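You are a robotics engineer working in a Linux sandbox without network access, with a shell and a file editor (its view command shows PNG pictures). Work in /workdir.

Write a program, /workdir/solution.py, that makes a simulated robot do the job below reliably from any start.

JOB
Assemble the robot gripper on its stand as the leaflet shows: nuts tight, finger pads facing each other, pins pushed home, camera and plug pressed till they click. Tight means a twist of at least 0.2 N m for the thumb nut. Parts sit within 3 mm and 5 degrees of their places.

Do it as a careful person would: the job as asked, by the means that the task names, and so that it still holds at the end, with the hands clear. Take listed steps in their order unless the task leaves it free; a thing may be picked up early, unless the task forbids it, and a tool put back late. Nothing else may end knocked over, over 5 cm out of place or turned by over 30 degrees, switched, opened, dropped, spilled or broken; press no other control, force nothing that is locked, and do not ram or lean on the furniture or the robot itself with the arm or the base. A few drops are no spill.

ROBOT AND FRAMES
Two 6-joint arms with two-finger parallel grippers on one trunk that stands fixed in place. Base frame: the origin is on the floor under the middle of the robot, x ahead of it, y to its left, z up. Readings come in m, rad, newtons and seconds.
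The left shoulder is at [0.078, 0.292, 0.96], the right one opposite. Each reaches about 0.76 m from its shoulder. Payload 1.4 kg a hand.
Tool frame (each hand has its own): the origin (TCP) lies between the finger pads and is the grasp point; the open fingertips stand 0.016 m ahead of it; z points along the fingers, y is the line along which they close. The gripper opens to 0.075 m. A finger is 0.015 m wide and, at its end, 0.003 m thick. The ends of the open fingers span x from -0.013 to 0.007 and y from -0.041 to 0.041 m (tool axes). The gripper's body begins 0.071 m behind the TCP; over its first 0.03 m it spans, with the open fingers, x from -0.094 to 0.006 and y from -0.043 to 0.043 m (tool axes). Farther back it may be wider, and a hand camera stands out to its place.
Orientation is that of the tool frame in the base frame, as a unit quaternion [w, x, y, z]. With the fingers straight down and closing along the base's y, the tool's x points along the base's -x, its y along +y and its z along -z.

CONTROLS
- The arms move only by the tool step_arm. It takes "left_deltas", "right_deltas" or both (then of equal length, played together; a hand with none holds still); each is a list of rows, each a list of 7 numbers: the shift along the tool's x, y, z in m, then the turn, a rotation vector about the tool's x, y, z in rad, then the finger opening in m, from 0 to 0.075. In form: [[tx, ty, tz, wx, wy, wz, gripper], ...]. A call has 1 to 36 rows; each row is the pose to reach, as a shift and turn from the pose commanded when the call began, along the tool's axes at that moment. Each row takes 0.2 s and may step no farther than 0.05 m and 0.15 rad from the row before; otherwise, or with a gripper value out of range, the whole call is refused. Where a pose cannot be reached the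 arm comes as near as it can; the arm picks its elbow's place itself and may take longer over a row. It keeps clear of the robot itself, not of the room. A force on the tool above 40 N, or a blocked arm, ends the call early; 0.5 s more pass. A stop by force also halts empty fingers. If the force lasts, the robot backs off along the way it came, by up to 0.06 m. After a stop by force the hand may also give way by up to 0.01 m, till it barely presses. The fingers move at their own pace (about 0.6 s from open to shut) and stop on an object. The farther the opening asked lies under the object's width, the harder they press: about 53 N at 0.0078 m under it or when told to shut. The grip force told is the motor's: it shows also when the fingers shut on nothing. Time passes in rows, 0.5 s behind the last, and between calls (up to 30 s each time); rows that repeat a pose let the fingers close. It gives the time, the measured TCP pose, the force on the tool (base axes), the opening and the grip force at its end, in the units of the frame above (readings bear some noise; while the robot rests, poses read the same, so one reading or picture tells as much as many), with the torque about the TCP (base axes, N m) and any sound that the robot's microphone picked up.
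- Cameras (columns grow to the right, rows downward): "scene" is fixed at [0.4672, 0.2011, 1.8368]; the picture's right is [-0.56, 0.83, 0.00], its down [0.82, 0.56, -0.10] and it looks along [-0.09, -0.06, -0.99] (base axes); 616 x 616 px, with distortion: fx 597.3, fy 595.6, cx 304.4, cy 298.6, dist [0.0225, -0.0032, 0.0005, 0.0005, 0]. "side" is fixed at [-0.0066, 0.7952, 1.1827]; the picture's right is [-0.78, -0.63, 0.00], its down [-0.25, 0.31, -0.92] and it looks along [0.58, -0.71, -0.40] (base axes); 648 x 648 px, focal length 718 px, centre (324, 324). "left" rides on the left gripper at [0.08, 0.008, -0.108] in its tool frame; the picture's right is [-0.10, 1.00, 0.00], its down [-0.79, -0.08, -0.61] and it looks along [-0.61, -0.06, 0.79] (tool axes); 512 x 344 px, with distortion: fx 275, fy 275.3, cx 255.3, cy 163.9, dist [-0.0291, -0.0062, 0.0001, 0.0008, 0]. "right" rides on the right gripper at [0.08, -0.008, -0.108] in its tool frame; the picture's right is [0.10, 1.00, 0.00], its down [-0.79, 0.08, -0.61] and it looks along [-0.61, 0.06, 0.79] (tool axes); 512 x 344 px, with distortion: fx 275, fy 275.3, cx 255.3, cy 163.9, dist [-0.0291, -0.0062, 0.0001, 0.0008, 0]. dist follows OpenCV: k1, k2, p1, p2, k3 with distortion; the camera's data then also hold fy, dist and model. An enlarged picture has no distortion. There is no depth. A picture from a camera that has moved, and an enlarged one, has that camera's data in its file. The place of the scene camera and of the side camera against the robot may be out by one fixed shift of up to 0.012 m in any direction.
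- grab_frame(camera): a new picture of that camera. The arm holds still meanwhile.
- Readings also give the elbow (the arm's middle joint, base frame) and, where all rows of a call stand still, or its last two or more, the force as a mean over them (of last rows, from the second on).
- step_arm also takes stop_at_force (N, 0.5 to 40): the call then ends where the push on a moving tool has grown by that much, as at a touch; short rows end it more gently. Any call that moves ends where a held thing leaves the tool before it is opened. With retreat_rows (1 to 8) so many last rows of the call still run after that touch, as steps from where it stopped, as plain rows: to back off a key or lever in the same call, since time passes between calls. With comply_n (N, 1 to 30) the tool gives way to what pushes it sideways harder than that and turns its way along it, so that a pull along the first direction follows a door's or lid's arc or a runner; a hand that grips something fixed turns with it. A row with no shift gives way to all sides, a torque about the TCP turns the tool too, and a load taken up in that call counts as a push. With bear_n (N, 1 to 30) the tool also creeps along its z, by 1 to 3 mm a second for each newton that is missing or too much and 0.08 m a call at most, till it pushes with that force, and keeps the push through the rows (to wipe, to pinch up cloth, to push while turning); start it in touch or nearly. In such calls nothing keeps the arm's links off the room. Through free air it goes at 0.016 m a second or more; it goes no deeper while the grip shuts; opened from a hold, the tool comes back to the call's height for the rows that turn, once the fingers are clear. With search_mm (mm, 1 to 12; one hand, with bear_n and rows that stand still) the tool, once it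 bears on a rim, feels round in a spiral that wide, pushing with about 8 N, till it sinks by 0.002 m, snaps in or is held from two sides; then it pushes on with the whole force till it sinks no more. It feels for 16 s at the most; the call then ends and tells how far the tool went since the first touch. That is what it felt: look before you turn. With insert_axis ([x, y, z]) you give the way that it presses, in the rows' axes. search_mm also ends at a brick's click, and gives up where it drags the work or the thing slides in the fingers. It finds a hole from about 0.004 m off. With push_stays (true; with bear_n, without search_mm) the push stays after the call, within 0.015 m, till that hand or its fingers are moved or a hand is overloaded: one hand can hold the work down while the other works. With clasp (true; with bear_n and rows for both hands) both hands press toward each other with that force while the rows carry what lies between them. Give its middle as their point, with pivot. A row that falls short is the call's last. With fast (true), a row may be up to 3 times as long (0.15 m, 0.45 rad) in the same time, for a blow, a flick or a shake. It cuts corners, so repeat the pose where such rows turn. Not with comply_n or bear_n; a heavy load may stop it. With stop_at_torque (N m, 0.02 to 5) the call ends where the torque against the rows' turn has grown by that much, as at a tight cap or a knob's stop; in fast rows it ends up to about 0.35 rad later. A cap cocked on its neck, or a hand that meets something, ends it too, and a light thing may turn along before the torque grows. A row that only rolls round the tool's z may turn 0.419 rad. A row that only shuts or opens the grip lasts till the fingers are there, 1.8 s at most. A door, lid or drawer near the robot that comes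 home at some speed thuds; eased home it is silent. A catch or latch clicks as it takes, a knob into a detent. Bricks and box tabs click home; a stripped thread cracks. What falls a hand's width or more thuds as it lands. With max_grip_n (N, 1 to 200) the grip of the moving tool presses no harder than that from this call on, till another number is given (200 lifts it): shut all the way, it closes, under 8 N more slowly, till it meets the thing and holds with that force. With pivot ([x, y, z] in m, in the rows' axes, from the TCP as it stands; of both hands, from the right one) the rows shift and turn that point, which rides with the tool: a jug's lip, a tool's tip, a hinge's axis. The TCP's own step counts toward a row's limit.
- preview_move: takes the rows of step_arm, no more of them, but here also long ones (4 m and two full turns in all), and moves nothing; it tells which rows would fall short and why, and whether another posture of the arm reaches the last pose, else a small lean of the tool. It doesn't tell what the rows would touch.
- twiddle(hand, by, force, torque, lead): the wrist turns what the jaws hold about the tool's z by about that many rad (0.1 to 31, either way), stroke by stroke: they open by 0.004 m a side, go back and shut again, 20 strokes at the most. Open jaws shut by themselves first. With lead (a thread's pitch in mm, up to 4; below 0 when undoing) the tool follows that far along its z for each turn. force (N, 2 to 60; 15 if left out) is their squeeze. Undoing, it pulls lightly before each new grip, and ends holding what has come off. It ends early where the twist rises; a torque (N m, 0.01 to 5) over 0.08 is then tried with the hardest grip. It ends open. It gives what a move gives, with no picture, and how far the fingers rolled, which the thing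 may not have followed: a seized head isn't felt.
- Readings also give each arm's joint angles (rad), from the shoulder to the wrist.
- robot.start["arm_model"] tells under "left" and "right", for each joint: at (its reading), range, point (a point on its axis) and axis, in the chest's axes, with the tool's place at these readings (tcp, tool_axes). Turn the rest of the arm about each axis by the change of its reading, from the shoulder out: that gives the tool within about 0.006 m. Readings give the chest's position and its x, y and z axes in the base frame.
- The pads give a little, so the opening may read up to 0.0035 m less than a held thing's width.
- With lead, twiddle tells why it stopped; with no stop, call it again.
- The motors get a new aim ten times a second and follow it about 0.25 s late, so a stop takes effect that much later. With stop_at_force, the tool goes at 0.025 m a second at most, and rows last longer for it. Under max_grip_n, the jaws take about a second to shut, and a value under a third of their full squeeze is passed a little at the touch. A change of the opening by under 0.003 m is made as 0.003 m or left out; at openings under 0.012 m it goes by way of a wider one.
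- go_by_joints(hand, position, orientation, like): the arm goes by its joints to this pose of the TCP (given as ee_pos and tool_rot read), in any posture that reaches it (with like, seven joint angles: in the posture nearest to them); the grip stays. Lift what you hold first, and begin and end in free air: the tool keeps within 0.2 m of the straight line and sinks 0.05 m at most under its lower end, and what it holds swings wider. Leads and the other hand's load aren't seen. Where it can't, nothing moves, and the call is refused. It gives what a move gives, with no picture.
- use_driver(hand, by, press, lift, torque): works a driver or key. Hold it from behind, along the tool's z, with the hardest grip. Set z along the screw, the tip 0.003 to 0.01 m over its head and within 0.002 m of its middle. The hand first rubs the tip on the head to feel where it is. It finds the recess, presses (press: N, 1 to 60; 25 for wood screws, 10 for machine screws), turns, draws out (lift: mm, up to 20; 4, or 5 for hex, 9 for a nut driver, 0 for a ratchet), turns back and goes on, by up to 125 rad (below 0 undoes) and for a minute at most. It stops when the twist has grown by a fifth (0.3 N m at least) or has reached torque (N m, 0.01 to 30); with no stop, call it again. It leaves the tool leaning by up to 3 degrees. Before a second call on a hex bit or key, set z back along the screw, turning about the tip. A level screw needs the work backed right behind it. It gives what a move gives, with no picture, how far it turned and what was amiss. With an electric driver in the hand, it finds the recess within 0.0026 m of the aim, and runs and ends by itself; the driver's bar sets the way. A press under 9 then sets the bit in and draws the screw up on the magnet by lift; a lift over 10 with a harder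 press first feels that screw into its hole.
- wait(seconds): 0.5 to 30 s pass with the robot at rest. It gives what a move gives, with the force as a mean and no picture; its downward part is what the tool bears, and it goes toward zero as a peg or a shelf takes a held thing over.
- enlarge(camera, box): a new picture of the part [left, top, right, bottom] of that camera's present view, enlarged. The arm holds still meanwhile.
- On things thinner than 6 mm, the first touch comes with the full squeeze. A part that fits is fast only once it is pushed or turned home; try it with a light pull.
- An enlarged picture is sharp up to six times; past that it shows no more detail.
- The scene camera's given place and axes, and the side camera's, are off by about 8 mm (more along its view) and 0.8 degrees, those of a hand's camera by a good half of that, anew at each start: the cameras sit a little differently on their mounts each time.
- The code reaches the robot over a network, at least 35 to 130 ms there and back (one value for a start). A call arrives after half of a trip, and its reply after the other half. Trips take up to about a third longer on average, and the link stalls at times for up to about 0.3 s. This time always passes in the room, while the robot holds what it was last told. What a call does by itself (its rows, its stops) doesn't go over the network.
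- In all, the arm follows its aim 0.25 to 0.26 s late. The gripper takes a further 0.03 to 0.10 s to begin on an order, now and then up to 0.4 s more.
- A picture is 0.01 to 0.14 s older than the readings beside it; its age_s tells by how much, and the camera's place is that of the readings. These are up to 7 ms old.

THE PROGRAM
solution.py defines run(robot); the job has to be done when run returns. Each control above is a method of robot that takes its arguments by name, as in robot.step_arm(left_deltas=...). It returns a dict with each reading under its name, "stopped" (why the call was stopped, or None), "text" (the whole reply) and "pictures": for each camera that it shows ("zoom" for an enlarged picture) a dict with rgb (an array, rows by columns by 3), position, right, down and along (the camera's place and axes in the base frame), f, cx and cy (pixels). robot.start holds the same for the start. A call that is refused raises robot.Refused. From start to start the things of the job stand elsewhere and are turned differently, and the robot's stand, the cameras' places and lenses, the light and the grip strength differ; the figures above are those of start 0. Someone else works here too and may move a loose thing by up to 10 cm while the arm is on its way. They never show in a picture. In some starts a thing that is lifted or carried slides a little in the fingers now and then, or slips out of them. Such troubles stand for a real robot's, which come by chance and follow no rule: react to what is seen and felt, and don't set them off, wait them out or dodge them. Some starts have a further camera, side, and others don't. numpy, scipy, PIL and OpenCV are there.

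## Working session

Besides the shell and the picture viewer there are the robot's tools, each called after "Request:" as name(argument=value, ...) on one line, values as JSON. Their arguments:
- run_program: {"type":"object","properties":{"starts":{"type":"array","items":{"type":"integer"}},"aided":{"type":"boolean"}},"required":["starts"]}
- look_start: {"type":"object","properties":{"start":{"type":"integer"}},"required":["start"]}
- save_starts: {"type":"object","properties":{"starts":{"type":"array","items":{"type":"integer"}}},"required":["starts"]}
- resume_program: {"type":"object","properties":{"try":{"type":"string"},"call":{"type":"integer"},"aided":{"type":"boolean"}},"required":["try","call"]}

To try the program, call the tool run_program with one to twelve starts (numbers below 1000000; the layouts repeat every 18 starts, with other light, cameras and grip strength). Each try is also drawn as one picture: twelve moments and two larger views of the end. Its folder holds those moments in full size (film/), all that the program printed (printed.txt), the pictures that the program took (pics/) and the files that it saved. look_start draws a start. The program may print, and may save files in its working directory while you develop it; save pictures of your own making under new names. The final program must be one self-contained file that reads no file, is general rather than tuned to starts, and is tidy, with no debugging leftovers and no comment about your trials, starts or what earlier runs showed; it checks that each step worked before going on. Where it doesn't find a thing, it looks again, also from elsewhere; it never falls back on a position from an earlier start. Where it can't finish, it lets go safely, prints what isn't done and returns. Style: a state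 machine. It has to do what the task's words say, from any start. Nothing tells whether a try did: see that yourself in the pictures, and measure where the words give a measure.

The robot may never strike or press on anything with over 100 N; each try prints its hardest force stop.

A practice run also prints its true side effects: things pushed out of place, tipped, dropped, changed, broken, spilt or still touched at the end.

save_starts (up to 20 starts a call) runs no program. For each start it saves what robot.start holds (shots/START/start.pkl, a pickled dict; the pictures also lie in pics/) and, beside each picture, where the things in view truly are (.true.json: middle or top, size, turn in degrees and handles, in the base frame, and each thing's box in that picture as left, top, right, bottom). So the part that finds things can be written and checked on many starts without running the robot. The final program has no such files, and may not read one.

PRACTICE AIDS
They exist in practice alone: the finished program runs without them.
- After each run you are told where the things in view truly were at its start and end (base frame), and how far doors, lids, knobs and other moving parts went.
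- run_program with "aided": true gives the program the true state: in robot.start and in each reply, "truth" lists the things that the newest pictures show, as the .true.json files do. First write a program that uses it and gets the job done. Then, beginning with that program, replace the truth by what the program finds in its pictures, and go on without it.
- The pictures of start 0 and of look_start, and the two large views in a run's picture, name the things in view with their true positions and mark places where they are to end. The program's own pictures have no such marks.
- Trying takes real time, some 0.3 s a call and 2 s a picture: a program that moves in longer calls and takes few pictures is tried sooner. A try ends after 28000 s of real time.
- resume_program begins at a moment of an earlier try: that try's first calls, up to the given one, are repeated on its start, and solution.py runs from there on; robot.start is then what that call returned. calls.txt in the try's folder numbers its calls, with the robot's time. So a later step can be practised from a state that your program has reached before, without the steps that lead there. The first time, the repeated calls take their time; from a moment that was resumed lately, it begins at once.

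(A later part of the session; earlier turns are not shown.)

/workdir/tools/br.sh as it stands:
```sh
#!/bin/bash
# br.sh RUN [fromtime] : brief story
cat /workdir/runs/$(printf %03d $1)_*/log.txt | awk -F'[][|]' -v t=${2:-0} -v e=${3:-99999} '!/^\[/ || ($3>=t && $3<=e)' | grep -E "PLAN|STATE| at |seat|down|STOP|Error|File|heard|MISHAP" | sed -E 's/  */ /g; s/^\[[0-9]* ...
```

```bash
cd /workdir; tools/br.sh 30
```

```text
6 choose; find; 
13 choose; PLAN padded finger left 14.1 True take [0.63 0.11 -0.76] leave [-0.00 -0.64 -0.76] [0.48 0.09 0.83]; 18 take; back_off; 
32 choose; PLAN padded finger left 17.1 True take [0.64 0.00 -0.76] leave [-0.00 -0.64 -0.76] [0.48 0.09 0.83]; 36 take; carry; bring; 58 enter; peck [0. 0.] [-0.51 0.03] [-0.7 -0. 17.4 0. 0.1 -0.2]; more [0.2 -0.9 6.8 -0.1 -0.3 0.1]; press; ease [-1. -0.4 4.7 -0.1 -0. -0.3]; [-0.6 -0.4 -0.2 0. -0. -0.3]; 4 [-0.1 -0.6 -1.5 -0.2 -0.1 -0.1]; 8 [0.4 -0. -2.7 0.2 -0.3 0.]; ease [-0.7 -0.6 1.1 -0.2 0.1 -0.1]; release; 90 check; seat [0. 0. -0.1 -0.1 -0.2 0.1] 0.30; 
92 choose; PLAN lock pin right 1.8 True take [0.62 -0.15 -0.76] leave [0.64 -0.00 -0.76] [0.49 0.09 0.84]; 95 take; carry; bring; 129 enter; peck [0. 0.] [1.68 -0.15] [0.7 0.3 25.2 0.3 -0.1 -0.3]; more [0.8 0.6 16.9 0.6 -0.5 -1.2]; press; ease [1.2 -0. 15.5 0. 0. -0.1]; [0.4 -0.4 0.7 -0.1 -0.2 -0.6]; 6 [2.9 0.2 -2.8 0.6 -0.5 0.4]; 11 [3.5 1.6 -4.3 0.7 -0.8 0.1]; ease [1.6 -0.5 -0.5 -0.1 -0. 0.1]; release; 169 check; seat [0.1 -0.1 4.4 0.3 0.3 0.2] 0.93; seat [0.1 -0.6 0.6 1.7 0.1 0.3] 0.21; 
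184 choose; PLAN lock pin right 1.9 True take [0.60 0.21 -0.76] leave [0.64 -0.00 -0.76] [0.49 0.12 0.84]; 186 take; carry; bring; 218 enter; peck [0. 0.] [0.56 -1.03] [0.8 -0.6 23.7 0.5 -0.5 -0.2]; press; ease [2.1 -0.8 19.6 0.2 -0.2 -0.1]; [0.5 -0.7 0.5 0.2 0. -0.1]; 6 [3.2 0.3 -3.3 0.5 -0.6 0.1]; 11 [3.9 -0.2 -5. 0.5 -0.6 0.5]; ease [1.6 -0.4 -0.8 0.1 -0.4 0.3]; release; 257 check; seat [0.1 -0.2 3.7 0.7 0.2 -0.4] 0.94; seat [-0. -0.6 0.6 1.8 -0.1 -0.3] 0.21; 
271 choose; PLAN wrist camera left 5.5 False take [-0.00 -0.76 -0.64] leave [-0.32 -0.55 -0.76] [0.35 0.26 0.72]; 274 take; carry; set_down; down [0.7 2.1 0.4 0.4 0.1 -0.2]; 
306 choose; PLAN wrist camera left 0.8 True take [0.25 0.43 -0.86] leave [0.49 -0.00 -0.86] [0.42 0.11 0.78]; 309 take; carry; bring; 334 enter; peck [0. 0.] [-0.30 -0.42] [-0. -0.8 6.9 -0.1 0.1 -0.2]; peck [0.5 0.5] [0.19 -0.25] [-0.2 -0.6 3.9 -0.1 0.1 -0.]; press; ease [0.2 0.1 3. -0.1 0. 0.1]; [0.4 0.2 1.3 0. -0. -0.1]; 6 [0.1 -0.6 0.2 0.1 -0.1 0.]; 12 [0.1 -1.5 -1.3 -0.3 0.1 -0.1]; 17 [0.2 -2.6 -1.7 -0.4 -0.1 -0.3]; mv heard: snap; 23 [-1. -4.5 -4.4 -0.9 0.2 -0.1]; ease [-0. 0.2 0.7 0.2 -0.1 0.]; release; 379 check; seat [0.1 0.1 0. -0.1 -0. 0.2] 0.25; 
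384 choose; PLAN link plug right 16.1 True take [0.28 -0.41 -0.86] leave [0.75 0.42 -0.50] [0.42 0.09 0.80]; 387 take; 
401 choose; 
418 choose; PLAN link plug right 16.5 True take [0.16 -0.11 -0.98] leave [0.70 0.69 -0.17] [0.42 0.09 0.80]; 421 take; carry; bring; 455 enter; peck [0. 0.] [-1.04 1.23] [-0.2 0.3 6.2 -0. -0. 0.1]; more [-0.3 1.1 4.4 0.1 0.2 -0.1]; press; ease [-0.8 0.7 8.1 0.4 0.2 -0.1]; [-0.9 0.8 6.4 0.9 0.7 0.1]; 6 [-0.7 -0.4 2.5 0.3 0.2 0.2]; mv stopped in row 6 (right hand): the arm was blocked; the commanded pose is now the measured one heard: pop stops so far: 1; 1 [-2.4 2.7 9.8 1.5 1.6 -0.2]; ease [-0.4 -0.3 8.7 -0.4 -0.6 0.1]; mv stopped in row 6 (right hand): the arm was blocked; the commanded pose is now the measured one stops so far: 2; 1 [-3.2 2.4 12. 1.3 1.6 0.2]; ease [0.6 -0.1 8.2 -0.6 -0.8 -0.1]; mv stopped in row 7 (right hand): the arm was blocked; the commanded pose is now the measured one stops so far: 3; 1 [-3.4 3.3 13.9 1.5 2.1 -0.3]; ease [0.3 -0.1 8.3 -0.4 -0.7 0.2]; release; 519 check; seat [0. 0. 8.3 0. 0. 0.] 2.5; seat [0. -0. 8.3 0. 0. 0.] 2.5; seat [0. -0. 8.3 0. 0. 0.] 2.5; 
536 choose; find; 
```

```bash
cd /workdir; ls; ls runs | tail -5; wc -l src/*.py; cat tools/br.sh; cat tools/sh.sh; cat exp.py
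```

```text
__pycache__
data
exp.py
pics
runs
shots
solution.py
src
start0
tools
v
026_start0
027_start0
028_start0
029_start0
030_start0
    76 src/a_geo.py
    74 src/b_kin.py
   182 src/c_model.py
   245 src/d_pic.py
   125 src/e_parts.py
   159 src/f_belief.py
   172 src/g_fit.py
   239 src/h_hand.py
   120 src/i_room.py
   276 src/j_world.py
   246 src/k_plan.py
    39 src/l_steps.py
   614 src/m_job.py
   110 src/z_dev.py
  2677 total
#!/bin/bash
# br.sh RUN [fromtime] : brief story
cat /workdir/runs/$(printf %03d $1)_*/log.txt | awk -F'[][|]' -v t=${2:-0} -v e=${3:-99999} '!/^\[/ || ($3>=t && $3<=e)' | grep -E "PLAN|STATE| at |seat|down|STOP|Error|File|heard|MISHAP" | sed -E 's/  */ /g; s/^\[[0-9]*\|([0-9]*)\] STATE (choose|take|enter|check)/\1 \2/; s/^\[[0-9]*\|[0-9]*\] //; s/STATE //; s/\[ /[/g; s/ \]/]/g; s/^at //; s/(\.[0-9][0-9])[0-9]+/\1/g; s/^mv .* (STOP|o [0-9.]* [0-9.]*) /mv /' | cut -c1-150 | awk '/ choose$/ {print ""} {printf "%s; ", $0}'; echo
#!/bin/bash
# sh.sh RUN [regex] : states and key lines
grep -E "${2:-PLAN|STATE| at |seat|down|STOP|Error|File|heard}" /workdir/runs/$(printf %03d $1)_*/log.txt | sed 's/  */ /g' | cut -c1-${3:-170}
job=resume(22,574,robot);w=job.world
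w.room.see(w.picture(w.scene),w.scene.frame.T)
DEV['rec']=1
h=w.hands[1]; h.follow(h.spaced([h.q,folded(-1.05)]))
DEV['until']=lambda j,s: j.mishaps>2 or s.__name__ in('put_back','regrip') or DEV['calls']>1300 or s.__name__=='find' and DEV['calls']>700
job.work(job.choose)
save_state(job,'end')
```

```bash
cd /workdir; cat src/m_job.py
```

```text
# ---------------------------------------------------------------- moving and looking

SEEN, SURE = 0.33, 0.15


class Worker:
    """The robot's skills."""

    def __init__(self, robot):
        self.robot, self.world, self.hand = robot, World(robot), None

    def park(self, hand):
        corners = route(self.world, hand, folded(hand.q[0]))[0] if self.world.room else [hand.q, folded(hand.q[0])]
        hand.follow(hand.spaced(corners + [folded(-1.05)]))
        self.hand = None

    def travel(self, hand, q, opening=None):
        """Go to some joint readings by a clear way. Only one hand is over the bench at a time."""
        if self.hand is not hand:
            if self.hand:
                self.park(self.hand)
            self.hand = hand
            hand.follow(hand.spaced([hand.q, folded(q[0])]))
        corners, cost = route(self.world, hand, q, opening or 0)
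        log('route', len(corners), f'{cost:.1f}')
        hand.follow(hand.spaced(corners), opening)

    def settle(self, hand, goal, near):
        """Move on till the readings tell that the tool is at a pose; the joints' friction makes it fall short."""
        sag, misses = hand.sag, []
        while len(misses) < 4 and apart(hand.tool.T, goal) > near:
            hand.go(goal)
            misses.append(apart(hand.tool.T, goal))
        if len(misses) == 4 and min(misses) > 3.5 * MM:
            hand.sag = sag
            raise Mishap("something holds the hand back")

    def look(self, hand, *things):
        return [self.world.watch(self.world.eyes[hand], thing) for thing in things]

    def servo(self, hand, goal, things, near):
        """Look and move in turns till the tool is at goal(), which follows what is learnt."""
        for _ in range(3):
            merits = self.look(hand, *things)
            log('servo', off(hand.tool.T, goal()))
            if apart(hand.tool.T, goal()) < near:
                break
            self.settle(hand, goal(), near)
        return merits

    def view(self, target, distance, azimuth=None, hand=None):
        """Bring the camera of the handier hand to where it has a point in view, and return that hand."""
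        options = [(*view_posture(self.world, other, target, distance, azimuth), other)
                   for other in ([hand] if hand else self.world.hands)]
        q, cost, hand = min(options, key=lambda option: option[1] + (option[2] is not self.hand))
        if cost > 20:
            return None
        self.travel(hand, q, OPEN)
        self.world.take_bearings(self.world.eyes[hand])
        return hand

    def look_round(self, hand):
        """Learn all that a hand's camera shows from where it is."""
        world, eye = self.world, self.world.eyes[hand]
        self.look(hand, *world.things)
        world.room.see(world.picture(eye), eye.frame.T)
        world.things = [thing for thing in world.things if thing.trust > -0.25 or thing.fitted]

    def search(self, eye, groups, **how):
        """Look for the things that are still missing, and keep a spare guess of each kind."""
        world = self.world
        for kinds in groups:
            missing = {kind: kind.count - sum(thing.kind is kind and thing.trust > -0.05 for thing in world.things)
                       for kind in kinds}
            if max(missing.values()) > 0:
                for merit, kind, T in world.candidates(eye, kinds, 4 + 3 * sum(map(abs, missing.values())), **how):
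                    if missing[kind] > 0 or missing[kind] == 0 and kind.count > 1 and merit > 0.38:
                        missing[kind] -= 1
                        world.add(eye, kind, T)

    def neighbours(self, thing, count=2):
        """Well-known things next to one; seeing them too tells more exactly where a camera is."""
        others = [other for other in self.world.things if other is not thing and (other.trust > SURE or other.fitted)]
        return sorted(others, key=lambda other: np.linalg.norm(other.middle - thing.middle) - other.kind.radius)[:count]

    def widest(self, hand, thing, width, T, back):
        """The opening that keeps the jaws clearest of a part and of all else as they go in or out at a pose."""
        poses = np.array([T @ pose(-EZ * s * back) for s in (0, 0.3, 0.6)])
        q = hand.reach(poses)[0]
        openings = np.minimum(width + np.array([5, 7, 11, 16, 22, 30]) * MM, OPEN)
        clear = [self.world.clearance(*hand.balls(q, o, at=poses), thing) for o in openings]
        room = [min(hard.min(), piles.min() + 5 * MM, 2 * top.min() + 9 * MM, (o - width) / 2)
                for (hard, piles, top), o in zip(clear, openings)]
        return openings[np.argmax(np.round(room, 4))]

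    def farthest(self, hand, T, back, more, opening):
        """How far the empty hand can be drawn back from a pose: by `back`, and by up to `more` where there is room."""
        backs = back + np.linspace(0, more, 5)
        poses = np.array([T @ pose(-EZ * s) for s in backs])
        q, room = hand.reach(poses)
        clear = np.min(self.world.clearance(*hand.balls(q, opening, at=poses)), 0)
        return backs[max(np.cumprod((room > 0.05) & (clear > min(0.01, clear[0] - MM))).sum() - 1, 0)]

    def grasp(self, hand, thing, grasp, width, skew=pose()):
        """From just behind a part: go in, shut the jaws, and tell whether they hold it as they should."""
        def goal(back=0.0):
            return thing.T @ skew @ grasp @ pose(-EZ * back)

        opening = hand.asked
        hand.go(goal(3 * MM), step=0.008)
        self.servo(hand, goal, [thing], 1.2 * MM)
        hand.grip(0, push=0)
        if not -3.5 * MM < hand.opening - width < 1.5 * MM:
            hand.grip(opening, push=0)
            return False
        local = inv(nudge(grasp, -difference(inv(thing.T @ skew) @ hand.tool.T, grasp) * [1, 0, 1, 0, 1, 0]))
        thing.reset(hand.tool, local, in_jaws(local, 1.2))
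        hand.held = thing
        return True

    def let_go(self, hand, back):
        """Open the jaws and draw them back."""
        thing, hand.held = hand.held, None
        hand.grip(self.widest(hand, thing, hand.opening + MM, hand.tool.T, back), push=0)
        thing.attach(None)
        hand.go(hand.tool.T @ pose(-EZ * back), step=0.008)


# ---------------------------------------------------------------- the job

class Job(Worker):
    """The state machine. Each state is a method that does one thing, checks it and returns the next state."""

    def __init__(self, robot):
        super().__init__(robot)
        self.steps, self.step, self.plan = leaflet(), None, None
        self.banned, self.sought, self.lost_at, self.taken_from = [], set(), None, None
        self.engaged, self.mishaps = False, 0

    def loose(self, kind):
        """The parts of a kind that still have to be fitted, the surest first."""
        things = [thing for thing in self.world.things if thing.kind is kind and not thing.fitted]
        return sorted(things, key=lambda thing: -thing.trust)[:sum(s.kind is kind and not s.done for s in self.steps)]

    def lacking(self, kind):
        sure = [thing for thing in self.loose(kind) if thing.trust > SURE and (kind is not BODY or thing.label > 0.3)]
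        return len(sure) < sum(step.kind is kind and not step.done for step in self.steps)

    def fitted(self):
        return [step.thing for step in self.steps[::-1] if step.done]

    def lose(self, thing):
        self.lost_at = thing.middle * [1, 1, 0] + EZ * BENCH
        self.world.things.remove(thing)
        self.sought.discard(thing.kind)
        return self.choose

    # ---- finding the parts

    def find_stand(self):
        world = self.world
        for hand in world.hands:
            self.park(hand)
        for eye in (world.scene, *world.eyes.values()):
            if eye.hand:
                eye.hand.follow(eye.hand.spaced([eye.hand.q, folded(0.5)]))
            found = world.candidates(eye, [STAND], 9)
            if eye.hand:
                self.park(eye.hand)
            if found:
                T = found[0][2]
                T = STAND.resting(EZ, heading(T[:3, 0]) + math.pi * (T[0, 1] < 0), apply(T, STAND.middle))
                world.stand = self.steps[0].thing = Thing(world.belief, STAND, T)
                world.stand.fitted = True
                world.things.append(world.stand)
                world.watch(world.scene, world.stand)
                world.room = Room(T, world.picture(world.scene), world.scene.frame.T)
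                return self.survey
        return self.finish

    def survey(self):
        """See the bench from above and from three sides with each hand; this also tells how the arms err."""
        world, T = self.world, self.world.stand.T
        self.search(world.scene, LOOKALIKES)
        for hand in world.hands:
            for along, back, turn in ((0.05, -0.06, -5), (-0.05, -0.04, -65), (0.22, -0.06, 45)):
                target = apply(T, [-hand.side * along, back, 0.02])
                if self.view(target, 0.38, heading(T[:3, 1]) + hand.side * turn * DEG, hand):
                    world.watch_jaws(hand)
                    self.look_round(hand)
                    self.search(world.eyes[hand], LOOKALIKES)
        return self.choose

    def viewpoints(self):
        """Take up one view after another of where a part may be; yields the eye and how to search with it."""
        world, room, near = self.world, self.world.room, self.lost_at
        if near is not None:
            yield world.scene, dict(near=near)
            for azimuth in (None, 0.8, -0.8):
                if hand := self.view(near, 0.3, azimuth):
                    yield world.eyes[hand], dict(near=near)
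        spots = [apply(room.T, [u, -0.03, 0]) for u in np.arange(room.low[0] + 0.1, room.high[0], 0.2)]
        spots.sort(key=lambda spot: np.linalg.norm(spot - (world.stand.middle if near is None else near)))
        for turn in (0, 0.9, -0.9):
            if self.hand:
                self.park(self.hand)
            yield world.scene, {}
            for spot in spots:
                if hand := self.view(spot, 0.3, heading(room.T[:3, 1]) + turn):
                    yield world.eyes[hand], {}

    def find(self):
        """Search for the first kind of part that is lacking, and take a close look at each doubtful find."""
        world = self.world
        kind = next(step.kind for step in self.steps if self.lacking(step.kind) and step.kind not in self.sought)
        group = [kinds for kinds in LOOKALIKES if kind in kinds]
        views, inspected = self.viewpoints(), []
        while self.lacking(kind):
            doubtful = [thing for thing in self.loose(kind) if inspected.count(thing) < 2 and thing.trust > -0.12
                        and (thing.trust <= SURE or kind is BODY)]
            if doubtful:
                thing = doubtful[0]
                azimuth = heading(thing.T[:3, 1] * np.sign(thing.T[0, 1])) if kind is BODY else 0.6 - 1.2 * inspected.count(thing)
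                inspected.append(thing)
                if hand := self.view(thing.middle, 0.16 + thing.kind.radius, azimuth):
                    self.look(hand, *self.neighbours(thing))
                    world.examine(world.eyes[hand], thing)
            elif (view := next(views, None)) is not None:
                eye, how = view
                if eye.hand:
                    self.look_round(eye.hand)
                self.search(eye, group, thorough=True, **how)
            else:
                self.sought.add(kind)
                break
        self.lost_at = None
        return self.choose

    def check_bench(self):
        """Follow the parts that have been moved, as far as the scene camera shows them."""
        world = self.world
        for thing in [thing for thing in world.things if not thing.fitted and thing.trust > SURE]:
            trust, merit = thing.trust, world.watch(world.scene, thing)
            thing.trust = trust
            if merit is not None and merit < 0.25:
                found = world.candidates(world.scene, [thing.kind], 4, thing.middle, but=thing)
                if found and found[0][0] > 0.45:
                    thing.lay(found[0][2])
                    world.watch(world.scene, thing)
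        for thing in world.things:
            if thing.trust > SURE and np.linalg.norm(thing.middle - thing.explained) > 0.005:
                thing.explained = thing.middle
                world.room.explain(thing.shape, thing.T)

    # ---- deciding

    def move_aside(self):
        """A plan to move a part that the growing assembly would hit or shut in, if there is one."""
        todo = [step for step in self.steps if not step.done]
        for k, step in enumerate(todo[1:], 1):
            ghosts = [Ghost(before.kind, before.goal()) for before in todo[:k]]
            for thing in self.loose(step.kind):
                X = apply(thing.T, thing.shape.cloud)
                gap = min(ghost.shape.distance(apply(inv(ghost.T), X)).min() for ghost in ghosts)
                if gap < 0.08 and thing.trust > SURE and np.linalg.norm(thing.middle - thing.settled) > 0.01:
                    later = Plan(self.world, thing, step, (), ghosts).total if gap > 0.01 else np.inf
                    if later > 8 and (plan := Plan(self.world, thing, step, self.banned, ghosts, True)).total < later - 1:
                        return plan
                    thing.settled = thing.middle
        return None

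    def make_way(self, things):
        """A plan to move a part that lies next to one of those that can't be taken, if there is one."""
        plans = [Plan(self.world, other, step, self.banned, aside=True) for step in self.steps if not step.done
                 for other in self.loose(step.kind) if other.trust > SURE and other not in things
                 and min(np.linalg.norm(other.middle - thing.middle) for thing in things) < 0.07 + other.kind.radius]
        return min((plan for plan in plans if plan.total < np.inf), key=lambda plan: plan.total, default=None)

    def choose(self):
        todo = [step for step in self.steps if not step.done]
        if not todo:
            return self.finish
        self.check_bench()
        if any(self.lacking(step.kind) and step.kind not in self.sought for step in todo):
            return self.find
        things = [thing for thing in self.loose(todo[0].kind) if thing.trust > 0]
        todo[0].tries += 1
        if todo[0].tries > 14:
            return self.finish
        if not things:
            todo[0].tries += 5
            self.sought.discard(todo[0].kind)
            return self.choose
        self.plan = self.move_aside() or min((Plan(self.world, thing, step, self.banned) for thing in things
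                                              for step in todo if step.kind is thing.kind), key=lambda plan: plan.total)
        if self.plan.total == np.inf:
            self.plan = self.make_way(things)
        if self.plan is None:
            if hand := self.view(things[0].middle, 0.25, todo[0].tries % 3 - 1.0):
                self.look_round(hand)
< truncated lines 303-318 >
...))), opening)
        world.take_bearings(eye)
        world.watch_jaws(hand)
        self.look(hand, *self.neighbours(thing))
        merit = world.examine(eye, thing)
        if merit is not None and merit < SEEN:
            return self.lose(thing)
        if apart(expected, thing.T) > 0.01 or self.lacking(BODY) and thing.kind is BODY and BODY not in self.sought:
            return self.choose
        hand.go(behind(plan.back - 5 * MM))
        merit = self.servo(hand, lambda: behind(plan.back - 5 * MM), [thing], 2.5 * MM)[0]
        if merit is not None and merit < 0.2:
            return self.back_off
        self.taken_from = thing.T @ plan.skew
        if not self.grasp(hand, thing, plan.grasp, plan.width, plan.skew):
            return self.back_off
        hand.go(shifted(EZ * 0.035, hand.tool.T), step=0.008)
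        return self.carry

    def back_off(self):
        """Leave a part alone that could not be gripped, and avoid that grasp from now on."""
        plan, hand, thing = self.plan, self.plan.hand, self.plan.thing
        self.banned.append((hand, thing.T @ plan.skew @ plan.grasp))
        back = self.farthest(hand, hand.tool.T, 0.02, 0.05, hand.asked)
        hand.go(hand.tool.T @ pose(-EZ * back), step=0.01)
        thing.loosen(at_rest(thing.kind, thing.T, 2, 3))
        merit = self.world.examine(self.world.eyes[hand], thing)
        return self.lose(thing) if merit is not None and merit < SEEN else self.choose

    def carry(self):
        """See how the part sits in the jaws, and plan anew if that is not as planned."""
        plan, hand, thing = self.plan, self.plan.hand, self.plan.thing
        merit = self.world.examine(self.world.eyes[hand], thing)
        if merit is not None and merit < 0.25:
            return self.put_back
        if apart(inv(thing.local), plan.grasp) > 5 * MM:
            plan = Plan(self.world, thing, plan.step, self.banned, plan.ghosts, plan.aside)
            if plan.total == np.inf:
                return self.put_back
            self.plan = plan
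        return self.bring if plan.final else self.set_down

    def put_back(self):
        self.banned.append((self.plan.hand, self.taken_from @ self.plan.grasp))
        self.plan.end = self.taken_from
        return self.set_down

    def set_down(self):
        plan, hand, thing = self.plan, self.plan.hand, self.plan.thing

        def over(height):
            return shifted(EZ * height, plan.end) @ inv(thing.local)

        self.travel(hand, hand.readings_for(over(0.03)))
        self.world.examine(self.world.eyes[hand], thing)
        self.look(hand, *self.neighbours(thing))
        self.servo(hand, lambda: over(4 * MM), [thing], 1.5 * MM)
        hand.go(over(0), step=0.002, push=hand.pushing(-2 * EZ, thing.middle))
        log('down', off(plan.end, thing.T))
        T, label = shifted((thing.middle - apply(plan.end, thing.kind.middle)) * [1, 1, 0], plan.end), thing.label
        self.let_go(hand, plan.back)
        thing.lay(T)
        thing.label = label
        merit = self.world.examine(self.world.eyes[hand], thing)
        return self.lose(thing) if merit is not None and merit < SEEN else self.choose

    # ---- fitting a part

    def tool_for(self, out, aside=pose()):
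        """The tool's pose that holds the part so far out of its seat."""
        return self.plan.step.goal(out) @ aside @ inv(self.plan.thing.local)

    def push(self, force):
        return self.plan.hand.pushing(-force * self.plan.step.goal()[:3, 2], self.plan.thing.T[:3, 3])

    def offset(self):
        return difference(self.plan.step.goal(), self.plan.thing.T)

    def bring(self):
        """Bring the part over its seat."""
        plan, step, hand, thing = self.plan, self.plan.step, self.plan.hand, self.plan.thing
        twin = min(thing.kind.twins(), key=lambda twin: apart(plan.end @ twin, step.goal()))
        thing.shift_by(twin)
        plan.grasp, plan.end, self.taken_from = inv(twin) @ plan.grasp, step.goal(), self.taken_from @ twin
        self.travel(hand, hand.readings_for(self.tool_for(step.depth + 0.015)))
        before = thing.local
        self.world.examine(self.world.eyes[hand], thing)
        if apart(before, thing.local) > 4 * MM:
            return self.carry
        self.look(hand, *self.fitted())
        return self.enter

    def peck(self, spot):
        """Try the part on its seat, so far off the middle. Returns where it first touched."""
        step, hand = self.plan.step, self.plan.hand
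        aside, clear = pose([*spot, 0]), step.depth + 3 * MM
        hand.go(self.tool_for(clear, pose(self.offset()[:3] * [1, 1, 0])), self.tool_for(clear, aside), step=0.004)
        if np.linalg.norm(self.offset()[:2] - spot) > 0.8 * MM:
            hand.go(self.tool_for(clear, aside))
        hand.go(self.tool_for(step.depth - 2 * MM, aside), step=0.002, push=0)
        touch = self.offset()[:2]
        hand.go(self.tool_for(step.depth - 2 * MM, aside), push=self.push(3))
        log('at peck', spot / MM, touch / MM, off(step.goal(), self.plan.thing.T))
        if step.depth - step.lead < self.offset()[2] < step.depth - 2.2 * MM and np.linalg.norm(self.offset()[:2] - spot) < 5 * MM:
            hand.go(self.tool_for(step.depth - 6 * MM, pose([*touch, 0])), step=0.002, push=self.push(4))
            log('at more', off(step.goal(), self.plan.thing.T))
        return touch

    def enter(self):
        """Start the part into its seat by pecks; each miss tells where the seat is not."""
        step, hand, thing = self.plan.step, self.plan.hand, self.plan.thing
        spots = np.moveaxis(np.mgrid[-24:25, -24:25], 0, -1) * 0.25 * MM
        for doubt in (1.3 * MM, 1.8 * MM, 2.5 * MM):
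            hand.go(self.tool_for(step.depth + 4 * MM), step=0.008)
            self.world.examine(self.world.eyes[hand], thing)
            self.look(hand, *self.fitted())
            self.servo(hand, lambda: self.tool_for(step.depth + 3 * MM), [thing, step.host.thing], 1.5 * MM)
            chance = (1 + (spots ** 2).sum(-1) / (2 * doubt) ** 2) ** -3
            for _ in range(int(6 * doubt / MM)):
                spot = spots.reshape(-1, 2)[ndimage.gaussian_filter(chance, 4, mode="constant").argmax()]
                touch = self.peck(spot)
                if np.linalg.norm(self.offset()[:2] - spot) > 5 * MM:
                    return self.withdraw
                if self.offset()[2] <= step.depth - step.lead:
                    self.engaged = True
                    return self.screw if step.kind is NUT else self.press
                chance *= 1 - 0.85 * np.exp(-(((spots - touch) ** 2).sum(-1) / (1.3 * MM) ** 2) ** 2)
            hand.go(self.tool_for(step.depth + 4 * MM, pose([*touch, 0])), step=0.004)
        return self.withdraw

    def withdraw(self):
        """Give up on this hold of the part; once it lies on the bench again it can be measured anew."""
        step, hand = self.plan.step, self.plan.hand
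        hand.go(self.tool_for(step.depth + 0.015, pose(self.offset()[:3] * [1, 1, 0])), step=0.005)
        return self.put_back

    def bear(self, out, begin, end):
        """Change the push on the part from one force to another, in rows too short to pass for a blocked arm."""
        hand, forces = self.plan.hand, np.linspace(begin, end, int(abs(end - begin) / (1.2 if end > begin else 4)) + 3)[1:]
        postures = np.array([hand.readings_for(self.tool_for(out))] * len(forces))
        return hand.follow(postures, push=[self.push(force) for force in forces])

    def ease(self, force):
        """Take a push off again. Where the part then rests tells how far beside it the seat was believed to be."""
        step, thing = self.plan.step, self.plan.thing
        self.bear(float(np.clip(self.offset()[2], 0, step.depth)), force, 0.7)
        M = pose(self.offset()[:3] * [-1, -1, 0] @ step.seat[:3, :3].T) @ thing.seen_from(step.host.thing)[0]
        self.world.belief.learn(thing, step.host.thing, M, np.diag([1, 1, 0, 0, 0, 0]) / MM ** 2, np.zeros(6))
        log('at ease', off(step.goal(), thing.T))

    def press(self):
        """Push the part home, harder and with a little rocking if it sticks."""
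        step, hand, thing = self.plan.step, self.plan.hand, self.plan.thing
        clicks = hand.clicks
        self.ease(3)
        hand.go(self.tool_for(0), step=0.004, push=self.push(1))
        log('at', off(step.goal(), thing.T))
        for share in (1, 1.15, 1.3):
            if share > 1:
                rocking = [turned(rot(EZ * k * math.pi / 3) @ EX * 1.5 * DEG, EZ * step.depth / 2) for k in range(12)]
                self.bear(0, 1, 5)
                hand.go(*[self.tool_for(0, aside) for aside in rocking], push=self.push(5))
            forces = np.linspace(1 if share == 1 else 5, share * step.push, 2 + step.push // 6)
            for before, force in zip(forces, forces[1:]):
                if self.bear(0, before, force)["stopped"]:
                    force = 1
                log('at', round(force), off(step.goal(), thing.T))
                step.clicked |= hand.clicks > clicks
                if force == 1 or step.clicked or np.linalg.norm(hand.force) > 32:
                    break
            self.ease(force)
            if step.clicked or self.offset()[2] < 2 * MM and not step.clicks:
                break
        return self.release

    def screw(self):
        """Turn the nut down stroke by stroke, till the twist stops two strokes running."""
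        step, hand, thing = self.plan.step, self.plan.hand, self.plan.thing
        (low, high), width = step.turns, self.plan.width

        def arc(end):
            begin = self.offset()[5]
            turns = np.linspace(begin, end, int(abs(end - begin) / 0.135) + 2)[1:]
            return np.array([hand.readings_for(self.tool_for(step.out, turned(EZ * turn))) for turn in turns])

        step.out, stops = min(step.out, THREAD), 0
        self.ease(3)
        hand.follow(arc(low), push=self.push(2))
        for _ in range(int((step.out / PITCH + 2.5) * 2 * math.pi / (high - low))):
            hand.follow(np.vstack([[hand.q] * 2, arc(high)]), width + 0.011)
            self.settle(hand, self.tool_for(step.out, turned(EZ * high)), 3.5 * MM)
            log('at back', off(step.goal(step.out), thing.T))
            stopped = hand.follow(np.vstack([[hand.q] * 2, arc(low)]), 0, push=0, stop_at_torque=TIGHT)["stopped"]
            turn = high - self.offset()[5]
            step.out = max(step.out - PITCH * turn / (2 * math.pi), 0)
            log('at stroke', round(turn / DEG), bool(stopped), off(step.goal(step.out), thing.T))
            stops = stops + 1 if stopped else 0
            if stops > 1 and turn < 40 * DEG:
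                break
        hand.follow(np.array([hand.q] * 2), width + 0.011, push=0)
        hand.follow(arc(0))
        return self.release

    def release(self):
        step, hand, thing = self.plan.step, self.plan.hand, self.plan.thing
        step.out = float(np.clip(self.offset()[2], 0, step.depth)) if step.kind is not NUT else step.out
        self.let_go(hand, self.plan.back)
        self.engaged = False
        return self.check

    def gauge(self, step, thing):
        """How far a part stands out of its seat, seen from here or from elsewhere; None if it doesn't show there."""
        thing.reset(step.host.thing, step.seat @ pose(EZ * step.out), spread([0.35, 0.35, 2.5], 0.6))
        hand, shows = self.hand, False
        for turn in (None, -0.6, 0.6):
            if turn is not None:
                hand = self.view(thing.middle, 0.17 + thing.kind.radius, heading(self.world.stand.T[:3, 1]) + turn)
            if hand:
                self.look(hand, *[other for other in self.fitted() if other is not thing])
                shows |= (self.look(hand, thing)[0] or 0) > 0.35
                log('seat', off(step.goal(), thing.T), np.sqrt(thing.doubt(step.host.thing)[2, 2]) / MM)
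                if shows and thing.doubt(step.host.thing)[2, 2] < (0.7 * MM) ** 2:
                    break
        return difference(step.goal(), thing.T)[2] if shows else None

    def check(self):
        step, thing = self.plan.step, self.plan.thing
        out = self.gauge(step, thing)
        if out is None:
            return self.lose(thing)
        step.out, step.tries = out, step.tries + 1
        if (out > 1.5 * MM or step.clicks and not step.clicked) and step.tries < 14:
            return self.regrip
        step.thing, thing.fitted = thing, True
        self.banned = []
        return self.choose

    def regrip(self):
        """Take hold again of a part that is not quite home."""
        plan, hand, thing = self.plan, self.plan.hand, self.plan.thing
        tool = thing.T @ plan.grasp
        self.travel(hand, hand.readings_for(tool @ pose(-EZ * plan.back)), self.widest(hand, thing, plan.width, tool, plan.back))
        self.look(hand, *self.fitted())
        self.servo(hand, lambda: thing.T @ plan.grasp @ pose(-EZ * plan.back), [thing], 2.5 * MM)
        if not self.grasp(hand, thing, plan.grasp, plan.width):
            hand.go(tool @ pose(-EZ * plan.back), step=0.008)
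            return self.check
        self.engaged = True
        return self.screw if thing.kind is NUT else self.press

    # ---- mishaps and the end

    def recover(self):
        """After a mishap: with the part still in hand, carry on with it; else get clear and look again."""
        hand = self.hand
        if hand is None:
            return self.choose if self.world.room else self.find_stand
        thing, hand.held = hand.held, None
        if thing:
            hand.grip(0, push=0)
        if thing and hand.opening > 3 * MM:
            hand.held = thing
            if self.engaged:
                return self.release
            thing.loosen(in_jaws(thing.local, 2))
            hand.go(shifted(EZ * 0.015, hand.tool.T), step=0.008)
            return self.carry
        back = self.farthest(hand, hand.tool.T, 0.0, 0.05, hand.opening)
        if thing:
            thing.attach(None)
            self.lose(thing)
        elif self.plan:
            self.banned.append((hand, hand.tool.T))
        self.engaged = False
        hand.go(hand.tool.T @ pose(-EZ * back), step=0.01)
        return self.choose

    def finish(self):
        hand = self.hand
        if hand and hand.held:
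            return self.release if self.engaged else self.put_back
        if hand:
            self.park(hand)
        return None

    def work(self, state):
        """Go from state to state till the job is done or given up."""
        while state and self.mishaps < 40:
            try:
                state = STATE(self, state)
            except (Mishap, self.robot.Refused) as mishap:
                log('MISHAP', mishap)
                self.mishaps += 1
                state = self.recover if self.mishaps < 30 else self.finish
        for step in self.steps:
            if not step.done:
                print(f"Not done: the {step.kind.name} is not fitted.")
```

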